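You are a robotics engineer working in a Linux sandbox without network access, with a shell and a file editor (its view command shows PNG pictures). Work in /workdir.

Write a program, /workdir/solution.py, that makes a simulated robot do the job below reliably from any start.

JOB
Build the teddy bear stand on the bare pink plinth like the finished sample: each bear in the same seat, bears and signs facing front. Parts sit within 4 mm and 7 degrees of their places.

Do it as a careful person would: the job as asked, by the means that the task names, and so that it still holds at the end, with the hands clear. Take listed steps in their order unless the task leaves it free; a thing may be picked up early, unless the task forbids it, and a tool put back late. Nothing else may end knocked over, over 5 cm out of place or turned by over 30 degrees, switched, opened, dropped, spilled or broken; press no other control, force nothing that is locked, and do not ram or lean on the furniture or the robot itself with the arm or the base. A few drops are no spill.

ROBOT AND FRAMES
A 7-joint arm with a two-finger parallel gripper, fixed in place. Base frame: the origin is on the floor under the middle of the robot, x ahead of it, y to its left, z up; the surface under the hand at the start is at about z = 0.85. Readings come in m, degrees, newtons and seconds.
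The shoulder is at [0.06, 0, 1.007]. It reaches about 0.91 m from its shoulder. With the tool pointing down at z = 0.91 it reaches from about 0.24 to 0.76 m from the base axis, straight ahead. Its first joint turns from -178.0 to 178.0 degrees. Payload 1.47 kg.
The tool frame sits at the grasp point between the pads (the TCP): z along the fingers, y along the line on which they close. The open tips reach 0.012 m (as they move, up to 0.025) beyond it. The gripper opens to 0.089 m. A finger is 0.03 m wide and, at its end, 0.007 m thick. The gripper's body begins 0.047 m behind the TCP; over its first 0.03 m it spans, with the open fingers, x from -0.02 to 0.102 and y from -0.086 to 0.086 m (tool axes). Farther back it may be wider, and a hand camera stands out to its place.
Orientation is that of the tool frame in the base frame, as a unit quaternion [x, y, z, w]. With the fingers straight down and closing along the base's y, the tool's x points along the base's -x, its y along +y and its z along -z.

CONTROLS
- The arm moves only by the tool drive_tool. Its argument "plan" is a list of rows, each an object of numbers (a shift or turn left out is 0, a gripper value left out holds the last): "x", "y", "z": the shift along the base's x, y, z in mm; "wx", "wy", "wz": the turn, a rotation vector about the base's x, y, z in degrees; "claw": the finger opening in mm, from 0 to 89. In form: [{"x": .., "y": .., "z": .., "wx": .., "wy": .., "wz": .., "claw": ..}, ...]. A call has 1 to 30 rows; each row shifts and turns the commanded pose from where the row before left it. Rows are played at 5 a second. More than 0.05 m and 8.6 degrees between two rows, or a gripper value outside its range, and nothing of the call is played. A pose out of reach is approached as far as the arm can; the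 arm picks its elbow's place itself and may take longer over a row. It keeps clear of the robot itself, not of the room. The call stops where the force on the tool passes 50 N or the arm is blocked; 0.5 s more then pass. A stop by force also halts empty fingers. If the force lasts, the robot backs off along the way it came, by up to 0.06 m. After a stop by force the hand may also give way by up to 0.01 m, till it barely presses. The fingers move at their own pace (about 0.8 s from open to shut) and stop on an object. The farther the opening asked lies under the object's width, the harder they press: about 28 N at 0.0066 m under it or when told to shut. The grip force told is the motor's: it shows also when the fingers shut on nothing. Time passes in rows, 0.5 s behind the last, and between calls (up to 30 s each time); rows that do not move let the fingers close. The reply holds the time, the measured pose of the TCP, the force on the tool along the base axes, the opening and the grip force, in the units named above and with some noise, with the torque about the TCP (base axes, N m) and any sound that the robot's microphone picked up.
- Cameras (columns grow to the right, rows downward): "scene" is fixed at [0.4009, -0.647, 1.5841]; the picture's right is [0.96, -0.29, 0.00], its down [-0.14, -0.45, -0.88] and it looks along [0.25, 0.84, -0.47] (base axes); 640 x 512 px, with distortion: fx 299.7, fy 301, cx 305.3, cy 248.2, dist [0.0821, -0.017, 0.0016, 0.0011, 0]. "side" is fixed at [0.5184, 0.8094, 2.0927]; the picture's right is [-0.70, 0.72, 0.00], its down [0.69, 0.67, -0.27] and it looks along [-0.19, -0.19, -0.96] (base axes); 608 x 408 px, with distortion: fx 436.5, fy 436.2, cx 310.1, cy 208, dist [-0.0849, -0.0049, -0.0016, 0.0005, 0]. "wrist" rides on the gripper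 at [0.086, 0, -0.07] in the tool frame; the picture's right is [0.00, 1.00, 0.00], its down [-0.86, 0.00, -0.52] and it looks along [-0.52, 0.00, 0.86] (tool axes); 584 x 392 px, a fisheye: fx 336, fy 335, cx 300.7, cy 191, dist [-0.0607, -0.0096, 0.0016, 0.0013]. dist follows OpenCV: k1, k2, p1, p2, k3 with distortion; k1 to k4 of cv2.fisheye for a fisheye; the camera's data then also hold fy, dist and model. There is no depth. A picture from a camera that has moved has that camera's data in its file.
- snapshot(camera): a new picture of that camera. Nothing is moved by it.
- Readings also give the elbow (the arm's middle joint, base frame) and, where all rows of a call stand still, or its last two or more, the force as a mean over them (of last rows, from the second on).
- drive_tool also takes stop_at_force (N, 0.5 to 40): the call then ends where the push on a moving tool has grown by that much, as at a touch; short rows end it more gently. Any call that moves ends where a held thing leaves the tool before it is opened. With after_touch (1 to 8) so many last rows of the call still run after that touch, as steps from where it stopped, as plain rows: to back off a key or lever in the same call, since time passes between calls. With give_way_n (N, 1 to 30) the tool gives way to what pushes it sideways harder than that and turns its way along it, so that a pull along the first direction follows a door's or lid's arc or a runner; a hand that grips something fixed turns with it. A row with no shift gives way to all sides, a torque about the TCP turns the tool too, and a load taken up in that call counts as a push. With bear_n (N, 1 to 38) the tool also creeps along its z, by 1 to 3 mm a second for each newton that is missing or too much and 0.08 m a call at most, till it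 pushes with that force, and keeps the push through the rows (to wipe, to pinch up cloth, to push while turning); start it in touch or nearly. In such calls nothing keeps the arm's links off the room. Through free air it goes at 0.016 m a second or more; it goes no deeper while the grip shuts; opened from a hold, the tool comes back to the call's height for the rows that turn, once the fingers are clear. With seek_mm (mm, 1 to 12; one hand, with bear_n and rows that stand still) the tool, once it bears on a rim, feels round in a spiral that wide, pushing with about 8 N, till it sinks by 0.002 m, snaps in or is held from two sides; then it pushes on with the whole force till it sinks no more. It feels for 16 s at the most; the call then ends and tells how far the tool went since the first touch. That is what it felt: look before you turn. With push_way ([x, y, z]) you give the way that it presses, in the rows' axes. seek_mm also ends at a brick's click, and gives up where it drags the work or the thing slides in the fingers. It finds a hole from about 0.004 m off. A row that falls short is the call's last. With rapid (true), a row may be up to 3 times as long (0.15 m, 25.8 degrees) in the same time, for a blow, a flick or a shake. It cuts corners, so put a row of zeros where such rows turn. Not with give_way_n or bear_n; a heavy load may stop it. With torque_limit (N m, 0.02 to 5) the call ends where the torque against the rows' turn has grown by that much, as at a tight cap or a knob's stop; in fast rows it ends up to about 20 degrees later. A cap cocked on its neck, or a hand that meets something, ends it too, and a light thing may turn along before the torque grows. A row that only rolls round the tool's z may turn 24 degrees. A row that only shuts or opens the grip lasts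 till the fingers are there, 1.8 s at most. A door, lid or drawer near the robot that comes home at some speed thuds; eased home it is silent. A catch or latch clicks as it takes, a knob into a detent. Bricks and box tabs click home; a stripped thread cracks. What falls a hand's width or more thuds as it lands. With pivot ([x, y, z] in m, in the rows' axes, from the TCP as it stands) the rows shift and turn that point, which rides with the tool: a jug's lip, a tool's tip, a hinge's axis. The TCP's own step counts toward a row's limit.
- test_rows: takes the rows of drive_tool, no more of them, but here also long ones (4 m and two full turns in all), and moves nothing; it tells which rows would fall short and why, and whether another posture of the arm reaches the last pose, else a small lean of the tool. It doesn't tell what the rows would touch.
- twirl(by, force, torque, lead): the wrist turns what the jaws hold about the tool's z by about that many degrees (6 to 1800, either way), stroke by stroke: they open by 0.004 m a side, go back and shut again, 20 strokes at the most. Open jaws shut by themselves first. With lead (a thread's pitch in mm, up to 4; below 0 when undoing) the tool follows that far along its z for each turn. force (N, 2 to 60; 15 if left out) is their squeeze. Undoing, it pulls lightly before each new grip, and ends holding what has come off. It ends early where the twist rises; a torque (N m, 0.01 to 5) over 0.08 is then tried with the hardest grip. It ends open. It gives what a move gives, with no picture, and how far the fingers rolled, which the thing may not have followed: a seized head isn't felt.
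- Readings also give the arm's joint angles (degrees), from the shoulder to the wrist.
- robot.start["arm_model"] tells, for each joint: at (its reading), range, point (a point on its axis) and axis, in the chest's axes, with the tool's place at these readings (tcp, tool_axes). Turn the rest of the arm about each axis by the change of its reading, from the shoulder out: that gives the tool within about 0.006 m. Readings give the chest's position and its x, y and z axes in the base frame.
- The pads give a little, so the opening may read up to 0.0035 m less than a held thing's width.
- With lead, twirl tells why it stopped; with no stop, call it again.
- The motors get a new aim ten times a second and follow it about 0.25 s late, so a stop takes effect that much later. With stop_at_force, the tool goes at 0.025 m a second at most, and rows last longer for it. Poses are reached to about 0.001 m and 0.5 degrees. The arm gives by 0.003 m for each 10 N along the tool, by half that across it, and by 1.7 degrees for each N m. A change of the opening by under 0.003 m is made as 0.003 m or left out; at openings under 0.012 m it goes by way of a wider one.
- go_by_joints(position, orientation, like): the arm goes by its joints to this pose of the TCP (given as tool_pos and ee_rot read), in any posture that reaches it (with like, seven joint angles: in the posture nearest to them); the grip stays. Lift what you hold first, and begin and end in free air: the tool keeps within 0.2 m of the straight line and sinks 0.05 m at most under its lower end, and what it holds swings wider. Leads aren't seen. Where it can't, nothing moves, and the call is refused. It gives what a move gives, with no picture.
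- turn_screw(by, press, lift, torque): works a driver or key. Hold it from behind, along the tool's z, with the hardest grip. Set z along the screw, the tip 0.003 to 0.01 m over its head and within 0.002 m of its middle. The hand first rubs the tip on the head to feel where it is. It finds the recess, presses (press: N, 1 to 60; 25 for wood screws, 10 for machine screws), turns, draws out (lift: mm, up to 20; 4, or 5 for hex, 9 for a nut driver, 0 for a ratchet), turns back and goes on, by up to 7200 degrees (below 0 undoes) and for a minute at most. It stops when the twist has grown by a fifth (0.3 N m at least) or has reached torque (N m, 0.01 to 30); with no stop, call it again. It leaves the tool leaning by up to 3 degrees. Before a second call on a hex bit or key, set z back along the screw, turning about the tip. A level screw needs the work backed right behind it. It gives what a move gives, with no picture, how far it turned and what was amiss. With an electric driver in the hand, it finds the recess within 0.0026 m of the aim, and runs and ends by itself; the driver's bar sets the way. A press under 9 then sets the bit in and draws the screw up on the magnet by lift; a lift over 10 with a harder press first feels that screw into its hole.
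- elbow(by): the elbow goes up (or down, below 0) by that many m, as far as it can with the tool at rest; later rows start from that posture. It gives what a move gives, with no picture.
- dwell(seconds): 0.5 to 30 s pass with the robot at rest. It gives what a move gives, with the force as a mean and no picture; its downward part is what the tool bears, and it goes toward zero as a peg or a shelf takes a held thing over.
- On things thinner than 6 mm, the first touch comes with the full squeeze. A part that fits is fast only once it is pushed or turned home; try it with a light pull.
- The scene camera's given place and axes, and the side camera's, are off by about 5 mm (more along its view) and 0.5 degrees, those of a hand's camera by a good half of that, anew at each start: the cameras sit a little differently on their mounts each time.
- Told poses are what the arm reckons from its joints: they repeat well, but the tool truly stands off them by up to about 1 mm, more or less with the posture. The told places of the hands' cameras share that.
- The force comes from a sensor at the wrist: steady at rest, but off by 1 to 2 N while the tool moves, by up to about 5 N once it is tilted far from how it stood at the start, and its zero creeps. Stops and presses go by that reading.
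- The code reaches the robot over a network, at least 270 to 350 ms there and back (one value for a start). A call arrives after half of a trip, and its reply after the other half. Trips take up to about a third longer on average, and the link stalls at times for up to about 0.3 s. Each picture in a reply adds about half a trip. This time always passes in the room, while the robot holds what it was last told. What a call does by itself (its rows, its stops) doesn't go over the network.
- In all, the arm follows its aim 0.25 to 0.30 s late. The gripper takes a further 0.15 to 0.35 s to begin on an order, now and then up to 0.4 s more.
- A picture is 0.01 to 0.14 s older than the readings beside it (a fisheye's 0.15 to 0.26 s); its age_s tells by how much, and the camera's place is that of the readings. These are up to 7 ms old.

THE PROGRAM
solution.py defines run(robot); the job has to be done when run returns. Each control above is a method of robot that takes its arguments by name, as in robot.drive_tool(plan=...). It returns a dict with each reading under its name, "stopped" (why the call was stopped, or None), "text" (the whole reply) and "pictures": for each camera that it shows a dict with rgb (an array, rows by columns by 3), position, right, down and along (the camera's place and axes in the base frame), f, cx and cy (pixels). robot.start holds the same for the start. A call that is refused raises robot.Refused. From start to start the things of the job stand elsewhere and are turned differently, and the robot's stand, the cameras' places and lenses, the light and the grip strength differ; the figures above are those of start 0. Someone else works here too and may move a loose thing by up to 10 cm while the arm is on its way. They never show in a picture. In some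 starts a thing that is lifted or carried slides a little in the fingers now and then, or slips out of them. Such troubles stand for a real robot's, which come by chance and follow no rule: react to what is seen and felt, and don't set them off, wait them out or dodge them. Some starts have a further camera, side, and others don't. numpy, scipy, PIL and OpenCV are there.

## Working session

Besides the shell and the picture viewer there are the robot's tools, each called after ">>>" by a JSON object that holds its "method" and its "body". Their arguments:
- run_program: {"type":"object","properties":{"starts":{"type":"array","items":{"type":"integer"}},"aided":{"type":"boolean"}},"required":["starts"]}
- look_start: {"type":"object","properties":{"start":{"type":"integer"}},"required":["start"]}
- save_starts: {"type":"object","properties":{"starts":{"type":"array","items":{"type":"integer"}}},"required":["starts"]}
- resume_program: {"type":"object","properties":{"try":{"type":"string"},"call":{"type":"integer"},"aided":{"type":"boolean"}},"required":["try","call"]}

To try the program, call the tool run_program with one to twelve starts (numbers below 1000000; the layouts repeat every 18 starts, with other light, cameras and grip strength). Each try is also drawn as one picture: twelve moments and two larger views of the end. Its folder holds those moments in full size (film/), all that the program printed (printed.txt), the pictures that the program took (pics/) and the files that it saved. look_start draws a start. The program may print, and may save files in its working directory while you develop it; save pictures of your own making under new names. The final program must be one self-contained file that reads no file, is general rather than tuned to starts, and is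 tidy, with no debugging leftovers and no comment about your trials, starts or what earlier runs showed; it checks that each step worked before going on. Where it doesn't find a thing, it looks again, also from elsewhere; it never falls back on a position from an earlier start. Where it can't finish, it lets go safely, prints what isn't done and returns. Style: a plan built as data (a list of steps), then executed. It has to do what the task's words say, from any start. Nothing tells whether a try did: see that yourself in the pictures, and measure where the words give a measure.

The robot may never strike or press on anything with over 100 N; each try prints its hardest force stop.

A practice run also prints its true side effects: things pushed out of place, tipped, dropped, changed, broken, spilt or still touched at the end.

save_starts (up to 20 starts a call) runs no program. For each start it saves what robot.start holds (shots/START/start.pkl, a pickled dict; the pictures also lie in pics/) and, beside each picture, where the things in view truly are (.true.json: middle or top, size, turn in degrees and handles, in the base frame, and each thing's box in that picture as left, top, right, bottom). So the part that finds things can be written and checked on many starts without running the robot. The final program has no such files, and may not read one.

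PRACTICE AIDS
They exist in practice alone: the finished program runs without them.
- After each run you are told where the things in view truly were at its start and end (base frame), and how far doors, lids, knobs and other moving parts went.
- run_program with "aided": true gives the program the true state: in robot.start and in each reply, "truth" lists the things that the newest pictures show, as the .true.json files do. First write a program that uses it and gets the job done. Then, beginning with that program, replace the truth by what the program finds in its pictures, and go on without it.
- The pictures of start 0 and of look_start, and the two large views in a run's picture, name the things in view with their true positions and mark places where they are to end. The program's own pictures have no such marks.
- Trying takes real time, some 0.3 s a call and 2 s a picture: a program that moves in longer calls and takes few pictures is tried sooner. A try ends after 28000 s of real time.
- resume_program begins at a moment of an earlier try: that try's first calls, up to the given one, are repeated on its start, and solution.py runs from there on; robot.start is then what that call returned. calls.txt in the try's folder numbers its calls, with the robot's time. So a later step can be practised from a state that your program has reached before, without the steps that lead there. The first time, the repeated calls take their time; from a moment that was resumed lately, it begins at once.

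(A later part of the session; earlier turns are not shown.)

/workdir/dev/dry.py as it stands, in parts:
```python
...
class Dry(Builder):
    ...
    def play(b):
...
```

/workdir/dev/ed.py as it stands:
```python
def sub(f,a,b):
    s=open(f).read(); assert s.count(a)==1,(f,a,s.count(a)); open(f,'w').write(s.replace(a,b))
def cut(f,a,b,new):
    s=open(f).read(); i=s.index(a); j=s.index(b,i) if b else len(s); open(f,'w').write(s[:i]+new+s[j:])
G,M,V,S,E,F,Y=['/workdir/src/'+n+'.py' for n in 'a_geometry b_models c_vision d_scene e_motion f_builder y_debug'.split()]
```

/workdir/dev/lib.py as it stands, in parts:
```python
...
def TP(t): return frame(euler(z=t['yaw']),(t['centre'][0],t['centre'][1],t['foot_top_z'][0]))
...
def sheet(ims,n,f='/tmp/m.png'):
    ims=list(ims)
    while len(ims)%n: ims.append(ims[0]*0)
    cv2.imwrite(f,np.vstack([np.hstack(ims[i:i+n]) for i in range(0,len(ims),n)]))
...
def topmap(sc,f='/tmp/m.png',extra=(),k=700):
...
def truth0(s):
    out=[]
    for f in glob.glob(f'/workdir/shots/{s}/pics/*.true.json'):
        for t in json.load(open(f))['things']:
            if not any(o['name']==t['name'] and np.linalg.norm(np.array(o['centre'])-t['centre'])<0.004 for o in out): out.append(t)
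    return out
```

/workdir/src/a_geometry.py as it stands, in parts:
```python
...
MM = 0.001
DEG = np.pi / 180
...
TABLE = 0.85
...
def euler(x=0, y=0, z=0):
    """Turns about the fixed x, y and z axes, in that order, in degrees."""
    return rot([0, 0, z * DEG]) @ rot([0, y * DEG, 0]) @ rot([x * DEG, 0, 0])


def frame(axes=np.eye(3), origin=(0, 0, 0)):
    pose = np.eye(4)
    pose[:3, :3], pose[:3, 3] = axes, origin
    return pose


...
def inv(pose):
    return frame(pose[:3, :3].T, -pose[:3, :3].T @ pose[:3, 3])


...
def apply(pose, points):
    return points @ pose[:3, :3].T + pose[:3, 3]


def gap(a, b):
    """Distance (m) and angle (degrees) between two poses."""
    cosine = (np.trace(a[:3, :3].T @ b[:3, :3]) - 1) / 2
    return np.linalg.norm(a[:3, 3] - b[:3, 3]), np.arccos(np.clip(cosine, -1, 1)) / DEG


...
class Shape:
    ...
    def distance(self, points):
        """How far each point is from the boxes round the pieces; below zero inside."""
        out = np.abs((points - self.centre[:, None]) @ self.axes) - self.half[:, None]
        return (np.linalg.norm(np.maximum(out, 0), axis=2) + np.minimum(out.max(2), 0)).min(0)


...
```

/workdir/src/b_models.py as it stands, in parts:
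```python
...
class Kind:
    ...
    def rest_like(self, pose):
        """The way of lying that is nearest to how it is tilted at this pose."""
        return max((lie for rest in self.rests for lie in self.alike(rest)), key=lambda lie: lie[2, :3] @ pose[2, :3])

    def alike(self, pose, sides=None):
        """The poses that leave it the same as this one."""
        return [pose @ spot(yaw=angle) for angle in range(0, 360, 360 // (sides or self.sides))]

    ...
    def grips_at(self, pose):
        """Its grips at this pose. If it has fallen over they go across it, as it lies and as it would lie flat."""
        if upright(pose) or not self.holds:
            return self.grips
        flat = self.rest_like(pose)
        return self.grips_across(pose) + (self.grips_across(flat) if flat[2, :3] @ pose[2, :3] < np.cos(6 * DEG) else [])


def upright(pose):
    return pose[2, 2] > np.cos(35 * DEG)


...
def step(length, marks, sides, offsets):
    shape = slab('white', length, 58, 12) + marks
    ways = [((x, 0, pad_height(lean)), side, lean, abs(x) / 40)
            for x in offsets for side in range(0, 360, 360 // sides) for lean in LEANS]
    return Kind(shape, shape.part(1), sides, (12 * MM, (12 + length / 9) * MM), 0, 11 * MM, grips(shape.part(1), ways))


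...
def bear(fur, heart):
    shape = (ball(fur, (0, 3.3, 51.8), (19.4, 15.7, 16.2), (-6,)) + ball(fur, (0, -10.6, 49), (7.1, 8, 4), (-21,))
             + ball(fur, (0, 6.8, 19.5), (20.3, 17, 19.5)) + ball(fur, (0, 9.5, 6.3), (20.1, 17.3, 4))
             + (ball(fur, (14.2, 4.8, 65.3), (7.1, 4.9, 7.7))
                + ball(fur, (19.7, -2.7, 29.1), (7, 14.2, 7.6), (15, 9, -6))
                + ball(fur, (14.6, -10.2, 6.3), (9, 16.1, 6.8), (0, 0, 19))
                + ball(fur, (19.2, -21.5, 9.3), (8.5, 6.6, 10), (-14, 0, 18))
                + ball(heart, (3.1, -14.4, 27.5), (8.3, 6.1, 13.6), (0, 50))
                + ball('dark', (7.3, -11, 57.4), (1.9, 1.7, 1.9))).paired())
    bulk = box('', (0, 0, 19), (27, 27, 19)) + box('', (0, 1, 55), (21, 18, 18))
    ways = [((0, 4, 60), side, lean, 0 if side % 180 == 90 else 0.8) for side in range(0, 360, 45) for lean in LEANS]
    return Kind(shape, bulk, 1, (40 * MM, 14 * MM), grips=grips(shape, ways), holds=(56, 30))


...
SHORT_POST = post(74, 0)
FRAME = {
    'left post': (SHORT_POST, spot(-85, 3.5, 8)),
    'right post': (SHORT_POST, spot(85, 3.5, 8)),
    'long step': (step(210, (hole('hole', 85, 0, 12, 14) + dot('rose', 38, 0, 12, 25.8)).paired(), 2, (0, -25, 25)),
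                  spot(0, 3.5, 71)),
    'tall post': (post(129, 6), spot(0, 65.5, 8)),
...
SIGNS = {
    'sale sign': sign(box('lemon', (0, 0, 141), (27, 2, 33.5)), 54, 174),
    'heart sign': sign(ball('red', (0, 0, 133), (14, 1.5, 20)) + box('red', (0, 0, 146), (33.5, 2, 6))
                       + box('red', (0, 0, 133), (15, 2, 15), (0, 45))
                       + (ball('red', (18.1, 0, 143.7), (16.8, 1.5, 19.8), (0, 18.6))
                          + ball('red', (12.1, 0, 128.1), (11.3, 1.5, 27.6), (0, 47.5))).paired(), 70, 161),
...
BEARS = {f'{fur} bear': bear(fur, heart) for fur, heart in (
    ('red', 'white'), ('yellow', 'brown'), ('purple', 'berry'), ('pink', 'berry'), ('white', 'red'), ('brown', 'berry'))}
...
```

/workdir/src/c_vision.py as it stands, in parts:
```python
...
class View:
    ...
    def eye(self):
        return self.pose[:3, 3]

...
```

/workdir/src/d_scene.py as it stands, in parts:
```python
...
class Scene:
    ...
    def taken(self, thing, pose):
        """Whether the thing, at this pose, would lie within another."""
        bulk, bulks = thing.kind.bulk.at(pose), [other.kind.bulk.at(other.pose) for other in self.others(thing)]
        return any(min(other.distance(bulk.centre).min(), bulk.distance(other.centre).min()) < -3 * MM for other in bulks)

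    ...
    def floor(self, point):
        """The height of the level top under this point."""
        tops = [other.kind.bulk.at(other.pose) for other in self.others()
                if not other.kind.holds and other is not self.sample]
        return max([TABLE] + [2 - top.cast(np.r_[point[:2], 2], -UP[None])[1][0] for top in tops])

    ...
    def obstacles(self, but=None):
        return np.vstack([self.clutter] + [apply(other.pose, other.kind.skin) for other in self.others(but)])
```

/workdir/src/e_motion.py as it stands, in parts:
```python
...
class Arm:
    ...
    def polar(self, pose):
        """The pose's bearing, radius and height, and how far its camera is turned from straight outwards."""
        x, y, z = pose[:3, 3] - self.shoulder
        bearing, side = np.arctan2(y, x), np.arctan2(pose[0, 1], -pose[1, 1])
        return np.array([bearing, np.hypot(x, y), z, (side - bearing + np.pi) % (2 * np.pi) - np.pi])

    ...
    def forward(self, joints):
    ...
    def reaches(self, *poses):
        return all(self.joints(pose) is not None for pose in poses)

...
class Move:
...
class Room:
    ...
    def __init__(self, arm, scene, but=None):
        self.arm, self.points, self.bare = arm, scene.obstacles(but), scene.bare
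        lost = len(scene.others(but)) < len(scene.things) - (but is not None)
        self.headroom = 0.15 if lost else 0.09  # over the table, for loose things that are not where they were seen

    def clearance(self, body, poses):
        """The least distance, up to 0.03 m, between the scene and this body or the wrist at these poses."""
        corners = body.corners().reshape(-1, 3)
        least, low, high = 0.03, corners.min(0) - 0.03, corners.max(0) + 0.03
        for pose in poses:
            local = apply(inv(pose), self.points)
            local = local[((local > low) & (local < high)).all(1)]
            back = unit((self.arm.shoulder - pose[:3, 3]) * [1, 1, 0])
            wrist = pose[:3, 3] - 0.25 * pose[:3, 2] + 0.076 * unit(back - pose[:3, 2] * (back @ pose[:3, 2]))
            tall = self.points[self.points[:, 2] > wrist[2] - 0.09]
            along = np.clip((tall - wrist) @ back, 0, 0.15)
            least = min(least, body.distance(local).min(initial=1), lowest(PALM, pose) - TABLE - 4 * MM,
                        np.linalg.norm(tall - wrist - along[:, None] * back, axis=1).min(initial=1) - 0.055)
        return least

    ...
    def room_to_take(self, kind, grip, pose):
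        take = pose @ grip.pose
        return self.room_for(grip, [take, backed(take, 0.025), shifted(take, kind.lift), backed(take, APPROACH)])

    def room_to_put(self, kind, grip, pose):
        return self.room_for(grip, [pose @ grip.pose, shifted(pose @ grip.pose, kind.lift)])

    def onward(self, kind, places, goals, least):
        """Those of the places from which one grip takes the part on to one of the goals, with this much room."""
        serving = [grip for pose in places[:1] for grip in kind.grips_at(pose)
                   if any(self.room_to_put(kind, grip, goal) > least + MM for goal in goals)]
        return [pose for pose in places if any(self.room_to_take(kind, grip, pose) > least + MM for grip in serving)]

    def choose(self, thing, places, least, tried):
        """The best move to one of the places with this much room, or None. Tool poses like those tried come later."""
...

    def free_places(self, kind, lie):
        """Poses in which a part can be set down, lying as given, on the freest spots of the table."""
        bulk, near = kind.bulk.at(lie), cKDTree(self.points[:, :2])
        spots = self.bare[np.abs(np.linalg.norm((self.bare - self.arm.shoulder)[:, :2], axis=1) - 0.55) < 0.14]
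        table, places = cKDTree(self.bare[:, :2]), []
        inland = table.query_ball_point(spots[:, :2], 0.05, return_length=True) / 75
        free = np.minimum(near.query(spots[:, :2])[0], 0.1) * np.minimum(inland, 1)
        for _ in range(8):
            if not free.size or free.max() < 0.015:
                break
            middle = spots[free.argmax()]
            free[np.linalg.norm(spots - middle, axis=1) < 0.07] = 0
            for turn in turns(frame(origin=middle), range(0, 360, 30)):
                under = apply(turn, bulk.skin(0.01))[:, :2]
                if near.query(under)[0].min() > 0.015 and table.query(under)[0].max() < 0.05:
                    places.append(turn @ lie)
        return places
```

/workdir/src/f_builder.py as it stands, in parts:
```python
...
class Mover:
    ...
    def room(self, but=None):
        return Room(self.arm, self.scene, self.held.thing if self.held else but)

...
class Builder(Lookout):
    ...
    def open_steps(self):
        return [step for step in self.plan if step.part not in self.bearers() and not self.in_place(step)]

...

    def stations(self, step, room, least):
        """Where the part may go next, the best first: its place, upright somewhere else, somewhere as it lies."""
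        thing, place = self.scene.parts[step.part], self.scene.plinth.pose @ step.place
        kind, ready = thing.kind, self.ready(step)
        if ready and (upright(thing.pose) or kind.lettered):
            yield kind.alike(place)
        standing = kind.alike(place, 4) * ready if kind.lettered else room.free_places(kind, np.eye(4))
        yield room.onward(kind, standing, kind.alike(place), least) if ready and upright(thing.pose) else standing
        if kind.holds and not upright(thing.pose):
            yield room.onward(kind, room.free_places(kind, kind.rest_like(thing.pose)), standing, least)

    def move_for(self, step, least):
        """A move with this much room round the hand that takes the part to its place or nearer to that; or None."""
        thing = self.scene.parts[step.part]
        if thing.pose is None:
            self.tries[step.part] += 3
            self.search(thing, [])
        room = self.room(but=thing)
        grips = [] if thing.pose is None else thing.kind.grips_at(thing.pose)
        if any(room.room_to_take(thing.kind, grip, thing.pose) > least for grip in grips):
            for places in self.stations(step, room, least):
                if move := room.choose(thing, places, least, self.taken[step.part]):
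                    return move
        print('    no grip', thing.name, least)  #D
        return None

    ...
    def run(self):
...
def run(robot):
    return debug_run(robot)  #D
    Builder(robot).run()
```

```bash
cd /workdir && grep -l "" runs/02[2-8]_start*/debug.txt | while read f; do n=$(grep -c "held thing left\|SLID" $f); if [ $n -gt 0 ]; then echo "== $f"; grep -n "INJECT\|stopped: .*held\|SLID\|slipped" $f | cut -c1-150 | head -8; fi; done
```

```text
== runs/024_start11/debug.txt
338:    held 0.48 0.73 | 0.51 0.88 SLID [ 1.   0.4 -1.9] [-0.3  0.1 -1. ] TRUE off [1.8 0.5 2.1] yaw -0.6 tilt 1
== runs/024_start2/debug.txt
139:    held 0.34 0.71 | 0.37 0.94 SLID [ 3.7  0.5 -3.3] [ 1.1 -1.6  0.2] TRUE off [ 0.7 -0.3  4.4] yaw -0.1 tilt 0
== runs/025_start0/debug.txt
220:  [call 176 stopped: stopped in row 8: the held thing left the too]
== runs/025_start7/debug.txt
216:  [call 145 stopped: stopped in row 8: the held thing left the too]
243:    held 0.68 0.62 | 0.74 0.84 SLID [-0.8  0.6  0.8] [ 0.8 -4.8  2.3] TRUE off [-0.1  0.   1. ] yaw -0.0 tilt 109
324:    held 0.53 0.21 | 0.65 0.66 SLID [0.9 0.2 2.7] [ -0.6 -15.7  -1.4] TRUE off [1.4 0.8 0.1] yaw -0.7 tilt 91
345:    held 0.44 0.24 | 0.47 0.64 SLID [-14.    0.4   6.1] [  0.9 -20.2  -0.7] TRUE off [-1.7  2.3 -2.8] yaw 0.1 tilt 107
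348:    held 0.48 0.57 | 0.48 0.78 SLID [-8.2  0.6  1.2] [ 0.4 -4.5 -0.4] TRUE off [ 0.2 -0.3 -1.2] yaw -0.4 tilt 86
582:    held 0.10 0.69 | 0.23 0.93 SLID [ 3.5  0.8 19.1] [  0.5 -46.9  -0.5] TRUE off [-33.9 -31.9   0.2] yaw 1.1 tilt 0
== runs/025_start8/debug.txt
136:    held -0.05 0.24 | 0.03 0.40 SLID [9.7 0.5 4.9] [-0.2 -1.2  0.3] TRUE off [ 55.3 -53.1  -0.8] yaw 0.4 tilt 0
== runs/027_start0/debug.txt
146:    held 0.24 0.78 | 0.25 0.97 SLID [ 0.6 -0.   0.5] [ 0.4  0.  -0.1] TRUE off [ 0.4 -0.5 -0.4] yaw 0.3 tilt 0
== runs/027_start12/debug.txt
168:    held 0.16 0.67 | 0.34 0.80 SLID [11.8 -0.2 27.3] [ 0.2  2.3 -0.1] TRUE off [ 0.9 -2.2  4.2] yaw 0.5 tilt 0
== runs/027_start7/debug.txt
374:    held 0.50 0.73 | 0.44 0.94 SLID [-1.2 -0.1 -0.7] [ 2.6  1.6 -2.1] TRUE off [-0.   0.2 -1.3] yaw -0.7 tilt 2
395:  [call 300 stopped: stopped in row 15: the held thing left the to]
== runs/028_start10/debug.txt
146:INJECT drop sale sign 11 22
257:INJECT drop right post 15 29
380:    held 0.21 0.17 | 0.28 0.67 SLID [-1.3  0.2 -3.1] [ 0.  10.7 -0.1] TRUE off [ 51.9 -53.4 -14.8] yaw 0.2 tilt 12
1094:    held 0.58 0.66 | 0.55 0.81 SLID [1.  1.7 0.5] [0.7 3.4 0.5] TRUE off [ 2.3 -0.1 -0.5] yaw -0.3 tilt 2
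1097:    held 0.56 0.55 | 0.55 0.78 SLID [-1.2  2.1  2.8] [1.6 5.7 1.2] TRUE off [ 2.6  0.9 -3.1] yaw -0.5 tilt 4
1102:    held 0.55 0.75 | 0.61 0.87 SLID [-6.5  0.9  7.6] [2.4 8.2 0.6] TRUE off [ 0.3  0.5 -9.9] yaw 0.8 tilt 6
1108:    held 0.59 0.46 | 0.61 0.74 SLID [-5.6  0.3  8.7] [ 3.  11.2  0.6] TRUE off [  1.5   3.  -10.4] yaw 0.8 tilt 10
1111:    held 0.58 0.55 | 0.62 0.72 SLID [-7.1  0.3 10.7] [ 3.2 13.3 -0.3] TRUE off [  1.7   3.2 -13.3] yaw 1.7 tilt 12
== runs/028_start13/debug.txt
151:INJECT drop right post 33 34
443:INJECT drop sale sign 9 27
777:INJECT drop brown bear 15 22
== runs/028_start14/debug.txt
141:INJECT drop right post 3 18
289:INJECT drop red bear 9 36
668:INJECT drop square step 10 34
== runs/028_start4/debug.txt
305:INJECT drop pink bear 7 21
419:  [call 391 stopped: stopped in row 14: the held thing left the to]
579:  [call 582 stopped: stopped in row 20: the held thing left the to]
746:INJECT drop heart sign 9 10
885:INJECT drop tall post 11 25
951:    held 0.53 0.60 | 0.56 0.92 SLID [-2.  -0.   3.1] [ 0.1 -1.3 -0.1] TRUE off [-0.9 -0.8 -0.2] yaw -0.1 tilt 2
== runs/028_start6/debug.txt
143:INJECT drop right post 15 17
230:INJECT drop heart sign 9 11
376:    held 0.51 0.50 | 0.50 0.95 SLID [-2.2  0.5  4. ] [-0.1 -0.9 -0. ] TRUE off [-1.3 -0.3 -0.4] yaw -0.4 tilt 0
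478:  [call 420 stopped: stopped in row 5: the held thing left the too]
683:INJECT drop brown bear 2 35
960:  [call 930 stopped: stopped in row 25: the held thing left the to]
== runs/028_start9/debug.txt
278:INJECT drop pink bear 5 19
499:INJECT drop tall post 4 31
641:INJECT drop square step 19 34
```

```bash
cd /workdir && cat dev/ev.sh dev/d.sh; sh dev/ev.sh 28 4 | head -70
```

```text
#!/bin/bash
# ev.sh run start : the events only
f=$(ls /workdir/runs/$(printf %03d $1)_start$2/debug.txt)
awk '/^\s*\[pic/{n=$2; next} /^    grip [a-z]/{g=$0; sub(/.*\] lean/,"lean",g); next} /^[a-z]+ [a-z]+ [0-9.]+$/{print n"|"$0, g; next} /^[a-z ]+: |INJECT|found|SLID|heard|Not in|Stopped/{print n"|"$0}' $f | sed -e 's/  *\]/]/g;s/\[  */[/g;s/TRUE off/T/;s/  */ /g;s/; the commanded.*//' | cut -c1-130
#!/bin/bash
# d.sh run start : debug from the first step on
f=$(ls /workdir/runs/$(printf %03d $1)_start$2/debug.txt)
awk '/^[a-z]+ [a-z]+ [0-9.]+$/{p=1} p' $f | sed -e 's/  *\]/]/g;s/\[  */[/g;s/TRUE off/T/;s/^  *//' | awk '/^\[pic/{printf "%s|",$2; next} /stopped: stopped in row [0-9]*: the force on the tool cha/{next} {print}' | cut -c1-150 | grep -v '^File\|^self\.\|^ *[~^]*$' | grep -v '^route 0.[01]\|^plinth 0.[6-9]'
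23|left post 144.1 lean [0, 0] w 0.02 roll [-25, -18] [0.251 0.443 0.858] True
30|right post 179.7 lean [0, 0] w 0.02 roll [-25, 3] [0.379 0.331 0.858] True
37|long step 216.6 lean [16, 16] w 0.058 roll [-143, -98] [0.315 0.386 0.921] True
44|yellow bear 257.1 lean [8, 8] w 0.0423 roll [120, -9] [0.273 0.34 0.876] True
51|red bear 296.3 lean [8, 8] w 0.0423 roll [35, -19] [0.213 0.391 0.877] True
58|purple bear 335.0 lean [16, 16] w 0.0423 roll [10, 17] [0.5 0.1 0.85] True
64|purple bear 379.3 lean [8, 8] w 0.0423 roll [17, 3] [0.333 0.287 0.877] True
71|pink bear 413.8 lean [8, 8] w 0.0423 roll [54, -12] [0.285 0.411 0.933] True
73|pink bear: the pink bear is not as it was
76| found pink bear 0.61 0.69 T [0.4 0.3 -1.3] yaw 0.6 tilt 0
76|pink bear 445.6 lean [8, 8] w 0.0423 roll [67, -12] [0.285 0.411 0.933] True
79|INJECT drop pink bear 7 21
79|pink bear: the held thing left the tool
120| found pink bear 0.44 0.58 T [-0. -0.3 -0.] yaw 0.0 tilt 97
120|pink bear 794.6 lean [8, 7] w 0.0373 roll [3, -48] [0.485 0.249 0.876] False
123| [call 391 ['heard: thud']]
123|pink bear: stopped in row 14: the held thing left the tool
156| found pink bear 0.45 0.59 T [-0.5 -0.7 -1.9] yaw 0.6 tilt 98
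156|pink bear 1084.0 lean [8, 10] w 0.0381 roll [-17, -24] [0.514 0.145 0.876] False
162|pink bear 1146.0 lean [-32, 65] w 0.0365 roll [-30, -24] [0.61 0.15 0.85] True
165|pink bear: the pink bear has moved
180| found pink bear 0.46 0.57 T [-0.8 0.1 -0.3] yaw -0.5 tilt 98
180|pink bear 1277.2 lean [-34, 65] w 0.0597 roll [-24, 115] [0.51 0.24 0.85] True
183|pink bear: stopped in row 20: the held thing left the tool
225| found pink bear 0.47 0.56 T [-0.8 0.6 -0.8] yaw 0.0 tilt 97
225|white bear 1647.7 lean [0, 0] w 0.0423 roll [38, -3] [0.343 0.361 0.933] True
232|sale sign 1686.4 lean [8, 8] w 0.004 roll [47, 94] [0.435 0.373 0.858] True
239|heart sign 1724.8 lean [0, 0] w 0.004 roll [54, 73] [0.284 0.503 0.858] True
242|INJECT drop heart sign 9 10
242|heart sign: the held thing left the tool
286| found heart sign 0.27 0.48 T [-1. -0.2 -1.2] yaw 0.3 tilt 0
286|tall post 2095.3 lean [16, 16] w 0.02 roll [-46, -7] [0.355 0.433 0.858] True
289|INJECT drop tall post 11 25
289| [call 918 ['heard: thud']]
289|tall post: the held thing left the tool
294| found tall post 0.53 0.63 T [0.1 -0.2 0.3] yaw 1.4 tilt 0
294|tall post 2166.2 lean [16, 16] w 0.02 roll [-109, -97] [0.355 0.433 0.858] True
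301|square step 2211.3 lean [32, 32] w 0.058 roll [31, -7] [0.356 0.434 0.976] True
307| held 0.53 0.60 | 0.56 0.92 SLID [-2. -0. 3.1] [0.1 -1.3 -0.1] T [-0.9 -0.8 -0.2] yaw -0.1 tilt 2
309|brown bear 2264.0 lean [8, 8] w 0.0423 roll [57, -7] [0.356 0.433 0.988] True
316|final look 2305.3 lean [8, 8] w 0.0423 roll [57, -7] [0.356 0.433 0.988] True
322|final look 2345.3 lean [8, 8] w 0.0423 roll [57, -7] [0.356 0.433 0.988] True
328|final look 2388.3 lean [8, 8] w 0.0423 roll [57, -7] [0.356 0.433 0.988] True
334|final look 2430.7 lean [8, 8] w 0.0423 roll [57, -7] [0.356 0.433 0.988] True
340|Not in place: pink bear.
```

```bash
cd /workdir && cat > dev/fall.py <<'EOF'
# fall.py what n0 n1 : random fallen poses, kinematic recovery
exec(open('/workdir/dev/dry.py').read().split("if __name__")[0])
SRC={**{s:27 for s in (0,3,5,7,8,12)},**{s:28 for s in (4,6,9,10,13,14)},**{s:26 for s in (1,2,11,15,16)}}
def case(what,n):
    rng=np.random.default_rng(n); s=list(SRC)[n%17]; b=Dry(SRC[s],s); sc=b.scene
    for t in sc.things:
        if t.pose is None: t.pose=TP([u for u in truth0(s) if u['name']==t.name][0])
    k=rng.choice([i for i,p in enumerate(b.plan) if what in p.part]); step=b.plan[k]; th=sc.parts[step.part]
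    for p in b.plan[:k]: sc.parts[p.part].pose=sc.plinth.pose@p.place
    a,z=th.pose[:3,3],(sc.plinth.pose@step.place)[:3,3]; th.pose=None; obs=sc.obstacles(); bare=cKDTree(sc.bare[:,:2])
    rests=[r for r in th.kind.rests if abs(r[2,2])<.6]
    while True:
        p=a+(z-a)*rng.random()**2+np.r_[rng.normal(0,.03,2),0]; p[2]=sc.floor(p)
        pose=frame(euler(z=rng.uniform(0,360)),p)@rests[rng.integers(len(rests))]; sk=apply(pose,th.kind.skin)
        if p[2]>TABLE+.03 or (p[2]<TABLE+.01 and bare.query(p[:2])[0]>.03): continue
        if cKDTree(obs[obs[:,2]>p[2]+.002]).query(sk)[0].min()>.004: break
    th.pose=pose; b.name=th.name; b.s=s
    return b,th
def one(a):
    b,th=case(*a); t=time.time(); p=th.pose.copy(); done=len(b.plan)-len(b.open_steps()); nm=b.next_move
    b.next_move=lambda: None if th.name not in [s.part for s in b.open_steps()] else nm()
    with contextlib.redirect_stdout(io.StringIO()): r=b.play().split('|')[0]
    ok=th.name not in [s.part for s in b.open_steps()]
    return ok,f"{a[1]} L{b.s} {'ok  ' if ok else 'FAIL'} {th.name} r{b.arm.polar(p)[1]:.2f} z{b.scene.floor(p[:3,3]*0)*0+apply(p,th.kind.skin)[:,2].min()-TABLE:.3f} up{p[2,:3].round(1)} {r} {time.time()-t:.0f}s",time.time()-t
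if sys.argv[0].endswith('fall.py'):
    import multiprocessing as mp
    R=[]; ns=range(int(sys.argv[2]),int(sys.argv[3])) if ',' not in sys.argv[2] else [int(x) for x in sys.argv[2].split(',') if x]
    for r in mp.Pool(2).imap(one,[(sys.argv[1],n) for n in ns]): print(r[1],flush=True); R.append(r)
    print('ok',sum(r[0] for r in R),'of',len(R),'mean',np.mean([r[2] for r in R]).round(1),'s')
EOF
export OMP_NUM_THREADS=1 OPENBLAS_NUM_THREADS=1
python - <<'EOF'
exec(open('/workdir/dev/lib.py').read())
for n,k in [('bear',BEARS['red bear']),('post',SHORT_POST),('tall',FRAME['tall post'][0]),('sale',SIGNS['sale sign']),('heart',SIGNS['heart sign']),('long',FRAME['long step'][0]),('sq',FRAME['square step'][0])]:
    print(n,[(r[2,:3].round(2).tolist(),round(float(apply(r,k.middle)[2]),4)) for r in k.rests], len(k.grips))
EOF
timeout 570 python dev/fall.py bear 0 34
```

```text
bear [([0.0, 0.97, -0.24], 0.0212), ([0.6, -0.79, -0.12], 0.0245), ([-0.61, -0.78, -0.12], 0.0246), ([0.14, -0.98, -0.15], 0.0249), ([0.95, -0.24, 0.22], 0.0258), ([-0.95, -0.24, 0.22], 0.026), ([0.97, 0.17, -0.19], 0.0266), ([-0.0, -0.03, 1.0], 0.0267), ([-0.97, 0.17, -0.19], 0.0267)] 120
post [([-1.0, 0.0, 0.0], 0.0099), ([0.0, 0.0, 1.0], 0.0381)] 120
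tall [([-1.0, 0.0, 0.0], 0.0099), ([0.0, 0.0, 1.0], 0.0657)] 120
sale [([0.0, 1.0, 0.0], 0.0059), ([-0.0, -1.0, 0.0], 0.0059), ([0.98, 0.0, 0.19], 0.0269), ([-0.98, 0.0, 0.19], 0.0269)] 30
heart [([0.0, 1.0, 0.0], 0.0057), ([-0.0, -1.0, 0.0], 0.0061), ([0.98, 0.0, 0.19], 0.027), ([-0.98, 0.0, 0.19], 0.0271)] 30
long [([0.0, 0.0, -1.0], 0.0059), ([0.0, 0.0, 1.0], 0.006), ([0.0, 1.0, 0.0], 0.029)] 80
sq [([0.0, 0.0, 1.0], 0.0059), ([0.0, 0.0, -1.0], 0.006), ([0.0, 1.0, 0.0], 0.029)] 60
0 L0 ok   brown bear r0.49 z0.000 up[-0.9 -0.2  0.2] brown>T brown  2s
1 L3 ok   purple bear r0.47 z0.026 up[ 0.9 -0.2  0.2] purple>T purple  16s
2 L5 ok   brown bear r0.45 z0.000 up[-0.6 -0.8 -0.1] brown>T brown  2s
3 L7 ok   white bear r0.45 z0.000 up[ 0.   1.  -0.2] white>T white  2s
4 L8 ok   white bear r0.56 z0.000 up[-1.   0.2 -0.2] white>L white>T white  51s
5 L12 ok   white bear r0.40 z0.000 up[-0.9 -0.2  0.2] white>T white  2s
6 L4 ok   purple bear r0.51 z0.000 up[ 1.   0.2 -0.2] purple>L purple>T purple  51s
7 L6 FAIL brown bear r0.62 z0.025 up[ 0.   1.  -0.2]   37s
8 L9 FAIL white bear r0.50 z0.000 up[ 0.9 -0.2  0.2] sale_sign heart_sign tall_post square_step brown  32s
9 L10 FAIL purple bear r0.45 z0.025 up[ 1.   0.2 -0.2] pink white tall_post square_step heart_sign brown  60s
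10 L13 ok   white bear r0.44 z0.000 up[-1.   0.2 -0.2] white>L white>T white  45s
11 L14 ok   yellow bear r0.54 z0.000 up[-1.   0.2 -0.2] yellow>L yellow>T yellow  49s
12 L1 ok   pink bear r0.55 z0.000 up[-0.6 -0.8 -0.1] pink>L pink>T pink  47s
13 L2 ok   brown bear r0.43 z0.000 up[-1.   0.2 -0.2] brown>L brown>T brown  28s
14 L11 ok   yellow bear r0.45 z0.000 up[ 1.   0.2 -0.2] yellow>L yellow>T yellow  48s
15 L15 ok   brown bear r0.50 z0.000 up[-0.6 -0.8 -0.1] brown>L brown>T brown  40s
16 L16 ok   pink bear r0.65 z0.000 up[ 0.9 -0.2  0.2] pink>L pink>T pink  50s
17 L0 ok   white bear r0.37 z0.000 up[ 1.   0.2 -0.2] white>L white>T white  41s
18 L3 ok   brown bear r0.53 z0.000 up[ 0.1 -1.  -0.1] brown>L brown>T brown  43s
19 L5 ok   pink bear r0.48 z0.000 up[ 0.   1.  -0.2] pink>L pink>T pink  49s
20 L7 ok   brown bear r0.63 z0.000 up[-0.6 -0.8 -0.1] brown>T brown  2s
21 L8 FAIL red bear r0.73 z0.000 up[-0.9 -0.2  0.2] purple pink white tall_post square_step sale_sign heart_sign brown  20s
22 L12 ok   white bear r0.40 z0.000 up[-0.6 -0.8 -0.1] white>L white>T white  50s
23 L4 ok   yellow bear r0.45 z0.000 up[ 0.1 -1.  -0.1] yellow>T yellow>T yellow  13s
24 L6 ok   purple bear r0.58 z0.000 up[-0.9 -0.2  0.2] purple>T purple  3s
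25 L9 ok   pink bear r0.61 z0.000 up[ 0.6 -0.8 -0.1] pink(6)>T pink  10s
26 L10 ok   brown bear r0.49 z0.000 up[ 0.1 -1.  -0.1] brown>L brown>T brown  34s
27 L13 ok   yellow bear r0.44 z0.000 up[-0.9 -0.2  0.2] yellow>L yellow>T yellow  55s
28 L14 ok   pink bear r0.55 z0.000 up[ 1.   0.2 -0.2] pink>L pink>T pink  51s
29 L1 ok   brown bear r0.51 z0.000 up[ 0.   1.  -0.2] brown>T brown  2s
30 L2 ok   yellow bear r0.39 z0.000 up[ 0.6 -0.8 -0.1] yellow(6)>L yellow>T yellow  65s
31 L11 ok   pink bear r0.69 z0.000 up[-1.   0.2 -0.2] pink>T pink  2s
32 L15 ok   brown bear r0.41 z0.000 up[ 0.6 -0.8 -0.1] brown>T brown  3s
33 L16 ok   brown bear r0.58 z0.000 up[ 0.1 -1.  -0.1] brown>L brown(8)>T brown  50s
ok 30 of 34 mean 31.0 s
```

```bash
cd /workdir && export OMP_NUM_THREADS=1 OPENBLAS_NUM_THREADS=1 && cat > /tmp/p.py <<'EOF'
import sys; sys.argv=['x']
exec(open('/workdir/dev/fall.py').read())
import cProfile,pstats
cProfile.run("print(one(('bear',4)))",'/tmp/prof')
pstats.Stats('/tmp/prof').sort_stats('cumtime').print_stats(32)
b,th=case('bear',4); a=b.arm
print(a.points,a.axes,a.zero/DEG,a.range/DEG,a.tool)
print(a.forward(np.zeros(7)))
EOF
python /tmp/p.py | cut -c1-150
```

```text
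(True, '4 L8 ok   white bear r0.56 z0.000 up[-1.   0.2 -0.2] white>L white>T white  58s', 57.60830855369568)
Fri Dec 25 05:54:11 2026    /tmp/prof

         17405728 function calls (17371471 primitive calls) in 57.712 seconds

   Ordered by: cumulative time
   List reduced from 358 to 32 due to restriction <32>

   ncalls  tottime  percall  cumtime  percall filename:lineno(function)
        1    0.000    0.000   57.712   57.712 {built-in method builtins.exec}
        1    0.000    0.000   57.712   57.712 <string>:1(<module>)
        1    0.000    0.000   57.712   57.712 <string>:19(one)
        1    0.000    0.000   57.585   57.585 <string>:12(play)
        4    0.000    0.000   56.823   14.206 <string>:21(<lambda>)
        3    0.000    0.000   56.780   18.927 <string>:1746(next_move)
        3    0.001    0.000   56.550   18.850 <string>:1731(move_for)
    10741    0.027    0.000   53.010    0.005 <string>:1111(room_for)
        7    0.000    0.000   51.191    7.313 <string>:1720(stations)
44413/10186    0.044    0.000   50.945    0.005 {built-in method builtins.any}
        1    0.001    0.001   50.795   50.795 <string>:1123(onward)
     1316    0.040    0.000   36.771    0.028 <string>:1100(spread)
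     2505    7.347    0.003   36.317    0.014 <string>:1061(clearance)
     1312    0.012    0.000   32.641    0.025 <string>:1116(room_to_take)
     1324    0.004    0.000   31.320    0.024 <string>:1127(<genexpr>)
     9429    0.035    0.000   20.513    0.002 <string>:1120(room_to_put)
     8284    5.162    0.001   20.466    0.002 <string>:179(distance)
   323737   20.436    0.000   20.436    0.000 {method 'reduce' of 'numpy.ufunc' objects}
     9382    0.006    0.000   19.050    0.002 <string>:1126(<genexpr>)
     2605    0.005    0.000   15.326    0.006 {built-in method builtins.all}
     2538    0.010    0.000   15.315    0.006 <string>:1009(reaches)
     6598    0.015    0.000   15.300    0.002 <string>:1010(<genexpr>)
     4060    1.049    0.000   15.285    0.004 <string>:992(joints)
    48575    0.044    0.000   10.367    0.000 {method 'max' of 'numpy.ndarray' objects}
    39887    2.034    0.000    5.868    0.000 <string>:982(forward)
    14454    0.018    0.000    4.577    0.000 {method 'all' of 'numpy.ndarray' objects}
    39920    1.176    0.000    4.468    0.000 <string>:31(rotvec)
        4    0.126    0.031    4.058    1.015 <string>:1129(choose)
   298795    3.744    0.000    3.744    0.000 <string>:72(apply)


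[[ 0.06  -0.     1.007]
 [ 0.06  -0.     1.007]
 [ 0.03   0.248  1.16 ]
 [ 0.061  0.229  1.198]
 [ 0.268  0.068  1.431]
 [ 0.268  0.068  1.431]
 [ 0.32   0.012  1.334]] [[ 0.     0.     1.   ]
 [ 0.993  0.12   0.   ]
 [-0.102  0.847  0.521]
 [ 0.806  0.377 -0.455]
 [ 0.585 -0.625  0.517]
 [ 0.73   0.683  0.   ]
 [ 0.     0.    -1.   ]] [-83.13 -58.6   32.24 108.65  32.17 121.16 133.09] [[-175.  175.]
 [-116.  118.]
 [-175.  175.]
 [  -3.  181.]
 [-175.  175.]
 [ -95.  178.]
 [-175.  175.]] [[-1.    -0.     0.     0.32 ]
 [-0.     1.     0.     0.012]
 [-0.     0.    -1.     1.184]
 [ 0.     0.     0.     1.   ]]
(array([[-1.   ,  0.   ,  0.   , -0.041],
       [-0.   , -1.   ,  0.   ,  0.   ],
       [ 0.   ,  0.   ,  1.   ,  1.889],
       [ 0.   ,  0.   ,  0.   ,  1.   ]]), array([[ 0.06 , -0.   ,  1.007],
       [ 0.06 , -0.   ,  1.007],
       [ 0.06 , -0.   ,  1.3  ],
       [ 0.112, -0.   ,  1.3  ],
       [ 0.035, -0.   ,  1.643],
       [ 0.035, -0.   ,  1.643],
       [-0.041,  0.   ,  1.74 ]]), array([[ 0.,  0.,  1.],
       [-0.,  1.,  0.],
       [ 0., -0.,  1.],
       [-0.,  1.,  0.],
       [ 0.,  0.,  1.],
       [-0.,  1.,  0.],
       [ 0.,  0.,  1.]]))
```

```bash
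cd /workdir && cat > /tmp/e.py <<'EOF'
exec(open('/workdir/dev/ed.py').read())
sub(G,'''        out = np.abs((points - self.centre[:, None]) @ self.axes) - self.half[:, None]
        return (np.linalg.norm(np.maximum(out, 0), axis=2) + np.minimum(out.max(2), 0)).min(0)
''','''        out = np.abs(self.axes.transpose(0, 2, 1) @ (points.T - self.centre[..., None])) - self.half[..., None]
        return (np.sqrt((np.maximum(out, 0) ** 2).sum(1)) + np.minimum(out.max(1), 0)).min(0)
''')
sub(E,'''        self.arm, self.points, self.bare = arm, scene.obstacles(but), scene.bare
''','''        self.arm, self.points, self.bare = arm, np.asfortranarray(scene.obstacles(but)), scene.bare
''')
sub(E,'''            local = apply(inv(pose), self.points)
            local = local[((local > low) & (local < high)).all(1)]
''','''            local = (pose[:3, :3].T @ (self.points - pose[:3, 3]).T).T
            local = local[((local > low) & (local < high)).all(1)]
''')
cut(E,'    def onward(','    def free_places(','''    def choose(self, thing, places, goals, least, tried):
        """The best move, with this much room, to one of the places; or None. Tool poses like those tried come later.

        If there are goals, one grip has to lead on from the place to one of them.
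        """
        options, kind = [], thing.kind
        for grip, (i, place) in itertools.product(kind.grips_at(thing.pose), enumerate(places)):
            take, put = thing.pose @ grip.pose, place @ grip.pose
            if max(take[2, 2], put[2, 2]) < self.LEVEL:
                rolls = np.array([self.arm.polar(take)[3], self.arm.polar(put)[3]]) / np.pi
                leans = (np.arcsin([take[2, 0], put[2, 0]]) / DEG - 8) / 45
                cost = grip.cost + 0.5 * (leans @ leans + rolls @ rolls) + 0.3 * np.ptp(rolls)
                cost += sum(1.5 * np.exp(-np.square(np.divide(gap(take, old), (0.03, 25))).sum()) for old in tried)
                options.append((cost + 2 * gap(thing.pose, place)[0], grip, i))
        onward = kind.grips_at(places[0]) if options else []
        at_take = functools.cache(lambda grip: self.room_to_take(kind, grip, thing.pose))
        serves = functools.cache(lambda grip: any(self.room_to_put(kind, grip, goal) > least + MM for goal in goals))
        leads_on = functools.cache(lambda i: not goals or any(
            serves(grip) and self.room_to_take(kind, grip, places[i]) > least + MM for grip in onward))
        best, best_cost = None, np.inf
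        for cost, grip, i in sorted(options, key=lambda option: option[0]):
            if cost >= best_cost:
                break
            if at_take(grip) > least:
                rooms = np.array([at_take(grip), self.room_to_put(kind, grip, places[i])])
                cost += (((0.012 - rooms) / 0.009) ** 2).sum() * 2
                if rooms.min() > least and cost < best_cost and leads_on(i):
                    best, best_cost = Move(thing, grip, places[i]), cost
                    best.room = rooms.min()  #D
                    note = rooms  #D
        if best:  #D
            print('    grip', thing.name, round(best_cost, 2), note.round(4), 'lean', [round(np.arcsin((p @ best.grip.pose)[2, 0]) / DEG) for p in (thing.pose, best.place)], 'w', round(best.grip.width, 4), 'roll', [round(self.arm.polar(p @ best.grip.pose)[3] / DEG) for p in (thing.pose, best.place)], best.place[:3, 3].round(3), upright(best.place))  #D
        return best

''')
cut(F,'    def stations(','    def move_for(','''    def stations(self, step, room):
        """Where the part may go next, and on from there: its place, upright somewhere else, somewhere as it lies."""
        thing, place = self.scene.parts[step.part], self.scene.plinth.pose @ step.place
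        kind, ready = thing.kind, self.ready(step)
        if ready and (upright(thing.pose) or kind.lettered):
            yield kind.alike(place), []
        standing = kind.alike(place, 4) * ready if kind.lettered else room.free_places(kind, np.eye(4))
        yield standing, kind.alike(place) * (ready and upright(thing.pose))
        if standing and kind.holds and not upright(thing.pose):
            yield room.free_places(kind, kind.rest_like(thing.pose)), standing

''')
sub(F,'''            for places in self.stations(step, room, least):
                if move := room.choose(thing, places, least, self.taken[step.part]):''','''            for places, goals in self.stations(step, room):
                if move := room.choose(thing, places, goals, least, self.taken[step.part]):''')
sub(M,"holds=(56, 30))","holds=(56,))")
EOF
python /tmp/e.py; export OMP_NUM_THREADS=1 OPENBLAS_NUM_THREADS=1; timeout 570 python dev/fall.py bear 0 68 | awk '/FAIL|^ok|!/{print} /ok  /{n=gsub(/>/,">"); c[n]++} END{for(k in c)print k,c[k]}'
```

```text
multiprocessing.pool.RemoteTraceback: 
"""
Traceback (most recent call last):
  File "/workdir/dev/fall.py", line 22, in one
    with contextlib.redirect_stdout(io.StringIO()): r=b.play().split('|')[0]
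                                                      ~~~~~~^^
  File "<string>", line 13, in play
  File "/workdir/dev/fall.py", line 21, in <lambda>
    b.next_move=lambda: None if th.name not in [s.part for s in b.open_steps()] else nm()
                                                                                     ~~^^
  File "<string>", line 1751, in next_move
  File "<string>", line 1741, in move_for
  File "<string>", line 1728, in stations
TypeError: can't multiply sequence by non-int of type 'numpy.bool'
"""

The above exception was the direct cause of the following exception:

Traceback (most recent call last):
  File "/workdir/dev/fall.py", line 28, in <module>
    for r in mp.Pool(2).imap(one,[(sys.argv[1],n) for n in ns]): print(r[1],flush=True); R.append(r)
             ~~~~~~~~~~~~~~~^^^^^^^^^^^^^^^^^^^^^^^^^^^^^^^^^^^
TypeError: can't multiply sequence by non-int of type 'numpy.bool'
```

```bash
cd /workdir && cat > /tmp/e.py <<'EOF'
exec(open('/workdir/dev/ed.py').read())
sub(F,"yield standing, kind.alike(place) * (ready and upright(thing.pose))","yield standing, kind.alike(place) if ready and upright(thing.pose) else []")
EOF
python /tmp/e.py; export OMP_NUM_THREADS=1 OPENBLAS_NUM_THREADS=1; cat > dev/fall.sh <<'EOF'
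export OMP_NUM_THREADS=1 OPENBLAS_NUM_THREADS=1
timeout 570 python /workdir/dev/fall.py "$@" | awk '/FAIL|^ok|!/{print substr($0,1,170)} /ok  /{n=gsub(/>/,">"); c[n]++} END{for(k in c)print "extra moves",k,":",c[k]}'
EOF
sh dev/fall.sh bear 0 68
```

```text
6 L4 FAIL purple bear r0.51 z0.000 up[ 1.   0.2 -0.2] pink white tall_post square_step sale_sign heart_sign brown  10s
7 L6 FAIL brown bear r0.62 z0.025 up[ 0.   1.  -0.2]   5s
8 L9 FAIL white bear r0.50 z0.000 up[ 0.9 -0.2  0.2] sale_sign heart_sign tall_post square_step brown  6s
9 L10 FAIL purple bear r0.45 z0.025 up[ 1.   0.2 -0.2] pink white tall_post square_step heart_sign brown  9s
21 L8 FAIL red bear r0.73 z0.000 up[-0.9 -0.2  0.2] purple pink white tall_post square_step sale_sign heart_sign brown  7s
34 L0 FAIL yellow bear r0.41 z0.025 up[-1.   0.2 -0.2] red pink white tall_post square_step sale_sign heart_sign brown  12s
62 L14 FAIL purple bear r0.46 z0.025 up[ 0.9 -0.2  0.2] pink white tall_post square_step sale_sign heart_sign brown  6s
ok 61 of 68 mean 4.8 s
extra moves 1 : 20
extra moves 2 : 41
```

```bash
cd /workdir && export OMP_NUM_THREADS=1 OPENBLAS_NUM_THREADS=1 && cat > /tmp/p.py <<'EOF'
import sys; A=sys.argv[1:]; sys.argv=['x']
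exec(open('/workdir/dev/fall.py').read())
ims=[]
for n in map(int,A[1:]):
    b,th=case(A[0],n); room=b.room(but=th); G=th.kind.grips_at(th.pose)
    r=[(round(np.degrees(np.arcsin((th.pose@g.pose)[2,0]))),round(g.width*1000),round(room.room_to_take(th.kind,g,th.pose)*1000),b.arm.reaches(th.pose@g.pose)) for g in G]
    print(n,len(G),sorted([x[:3] for x in r if x[3]],key=lambda x:-x[2])[:10])
    im=topmap(b.scene,k=1500); p=th.middle; c=(int((p[0]+.35)*1500),int((1-p[1])*1500)); im=cv2.copyMakeBorder(im,200,200,200,200,cv2.BORDER_CONSTANT)
    ims.append(cv2.putText(im[c[1]:c[1]+400,c[0]:c[0]+400].copy(),str(n),(5,20),0,.7,(255,0,0),2))
sheet(ims,4)
EOF
python /tmp/p.py bear 6 7 8 9 21 34 62
```

```text
6 50 [(-8, 37, -2), (-8, 37, -2), (0, 37, -2), (0, 37, -2), (0, 37, -2), (0, 37, -2), (8, 37, -2), (8, 37, -2), (16, 37, -2), (8, 37, -3)]
7 52 [(-32, 51, 0), (-32, 49, 0), (-24, 49, 0), (-24, 47, 0), (64, 49, 0), (64, 47, 0), (-8, 42, -18), (-8, 42, -18), (0, 42, -23), (0, 42, -23)]
8 52 [(-40, 37, -4), (-40, 37, -4), (-32, 37, -4), (-32, 37, -4), (8, 37, -4), (8, 37, -4), (-24, 37, -5), (-24, 37, -5), (-16, 37, -6), (-16, 37, -6)]
9 50 [(56, 38, 0), (56, 39, 0), (64, 38, 0), (64, 38, 0), (-40, 37, -1), (-32, 37, -1), (-32, 37, -1), (32, 37, -1), (32, 37, -1), (40, 37, -1)]
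21 52 []
34 50 [(0, 37, -6), (0, 37, -6), (16, 38, -6), (-16, 38, -6), (0, 37, -6), (0, 37, -6), (-48, 37, -7), (-48, 39, -7), (-40, 37, -7), (-40, 37, -7)]
62 52 [(-40, 37, 0), (-40, 37, 0), (32, 37, 0), (32, 37, 0), (40, 37, 0), (40, 37, 0), (-40, 37, 0), (-40, 37, 0), (-32, 37, 0), (-32, 37, 0)]
```

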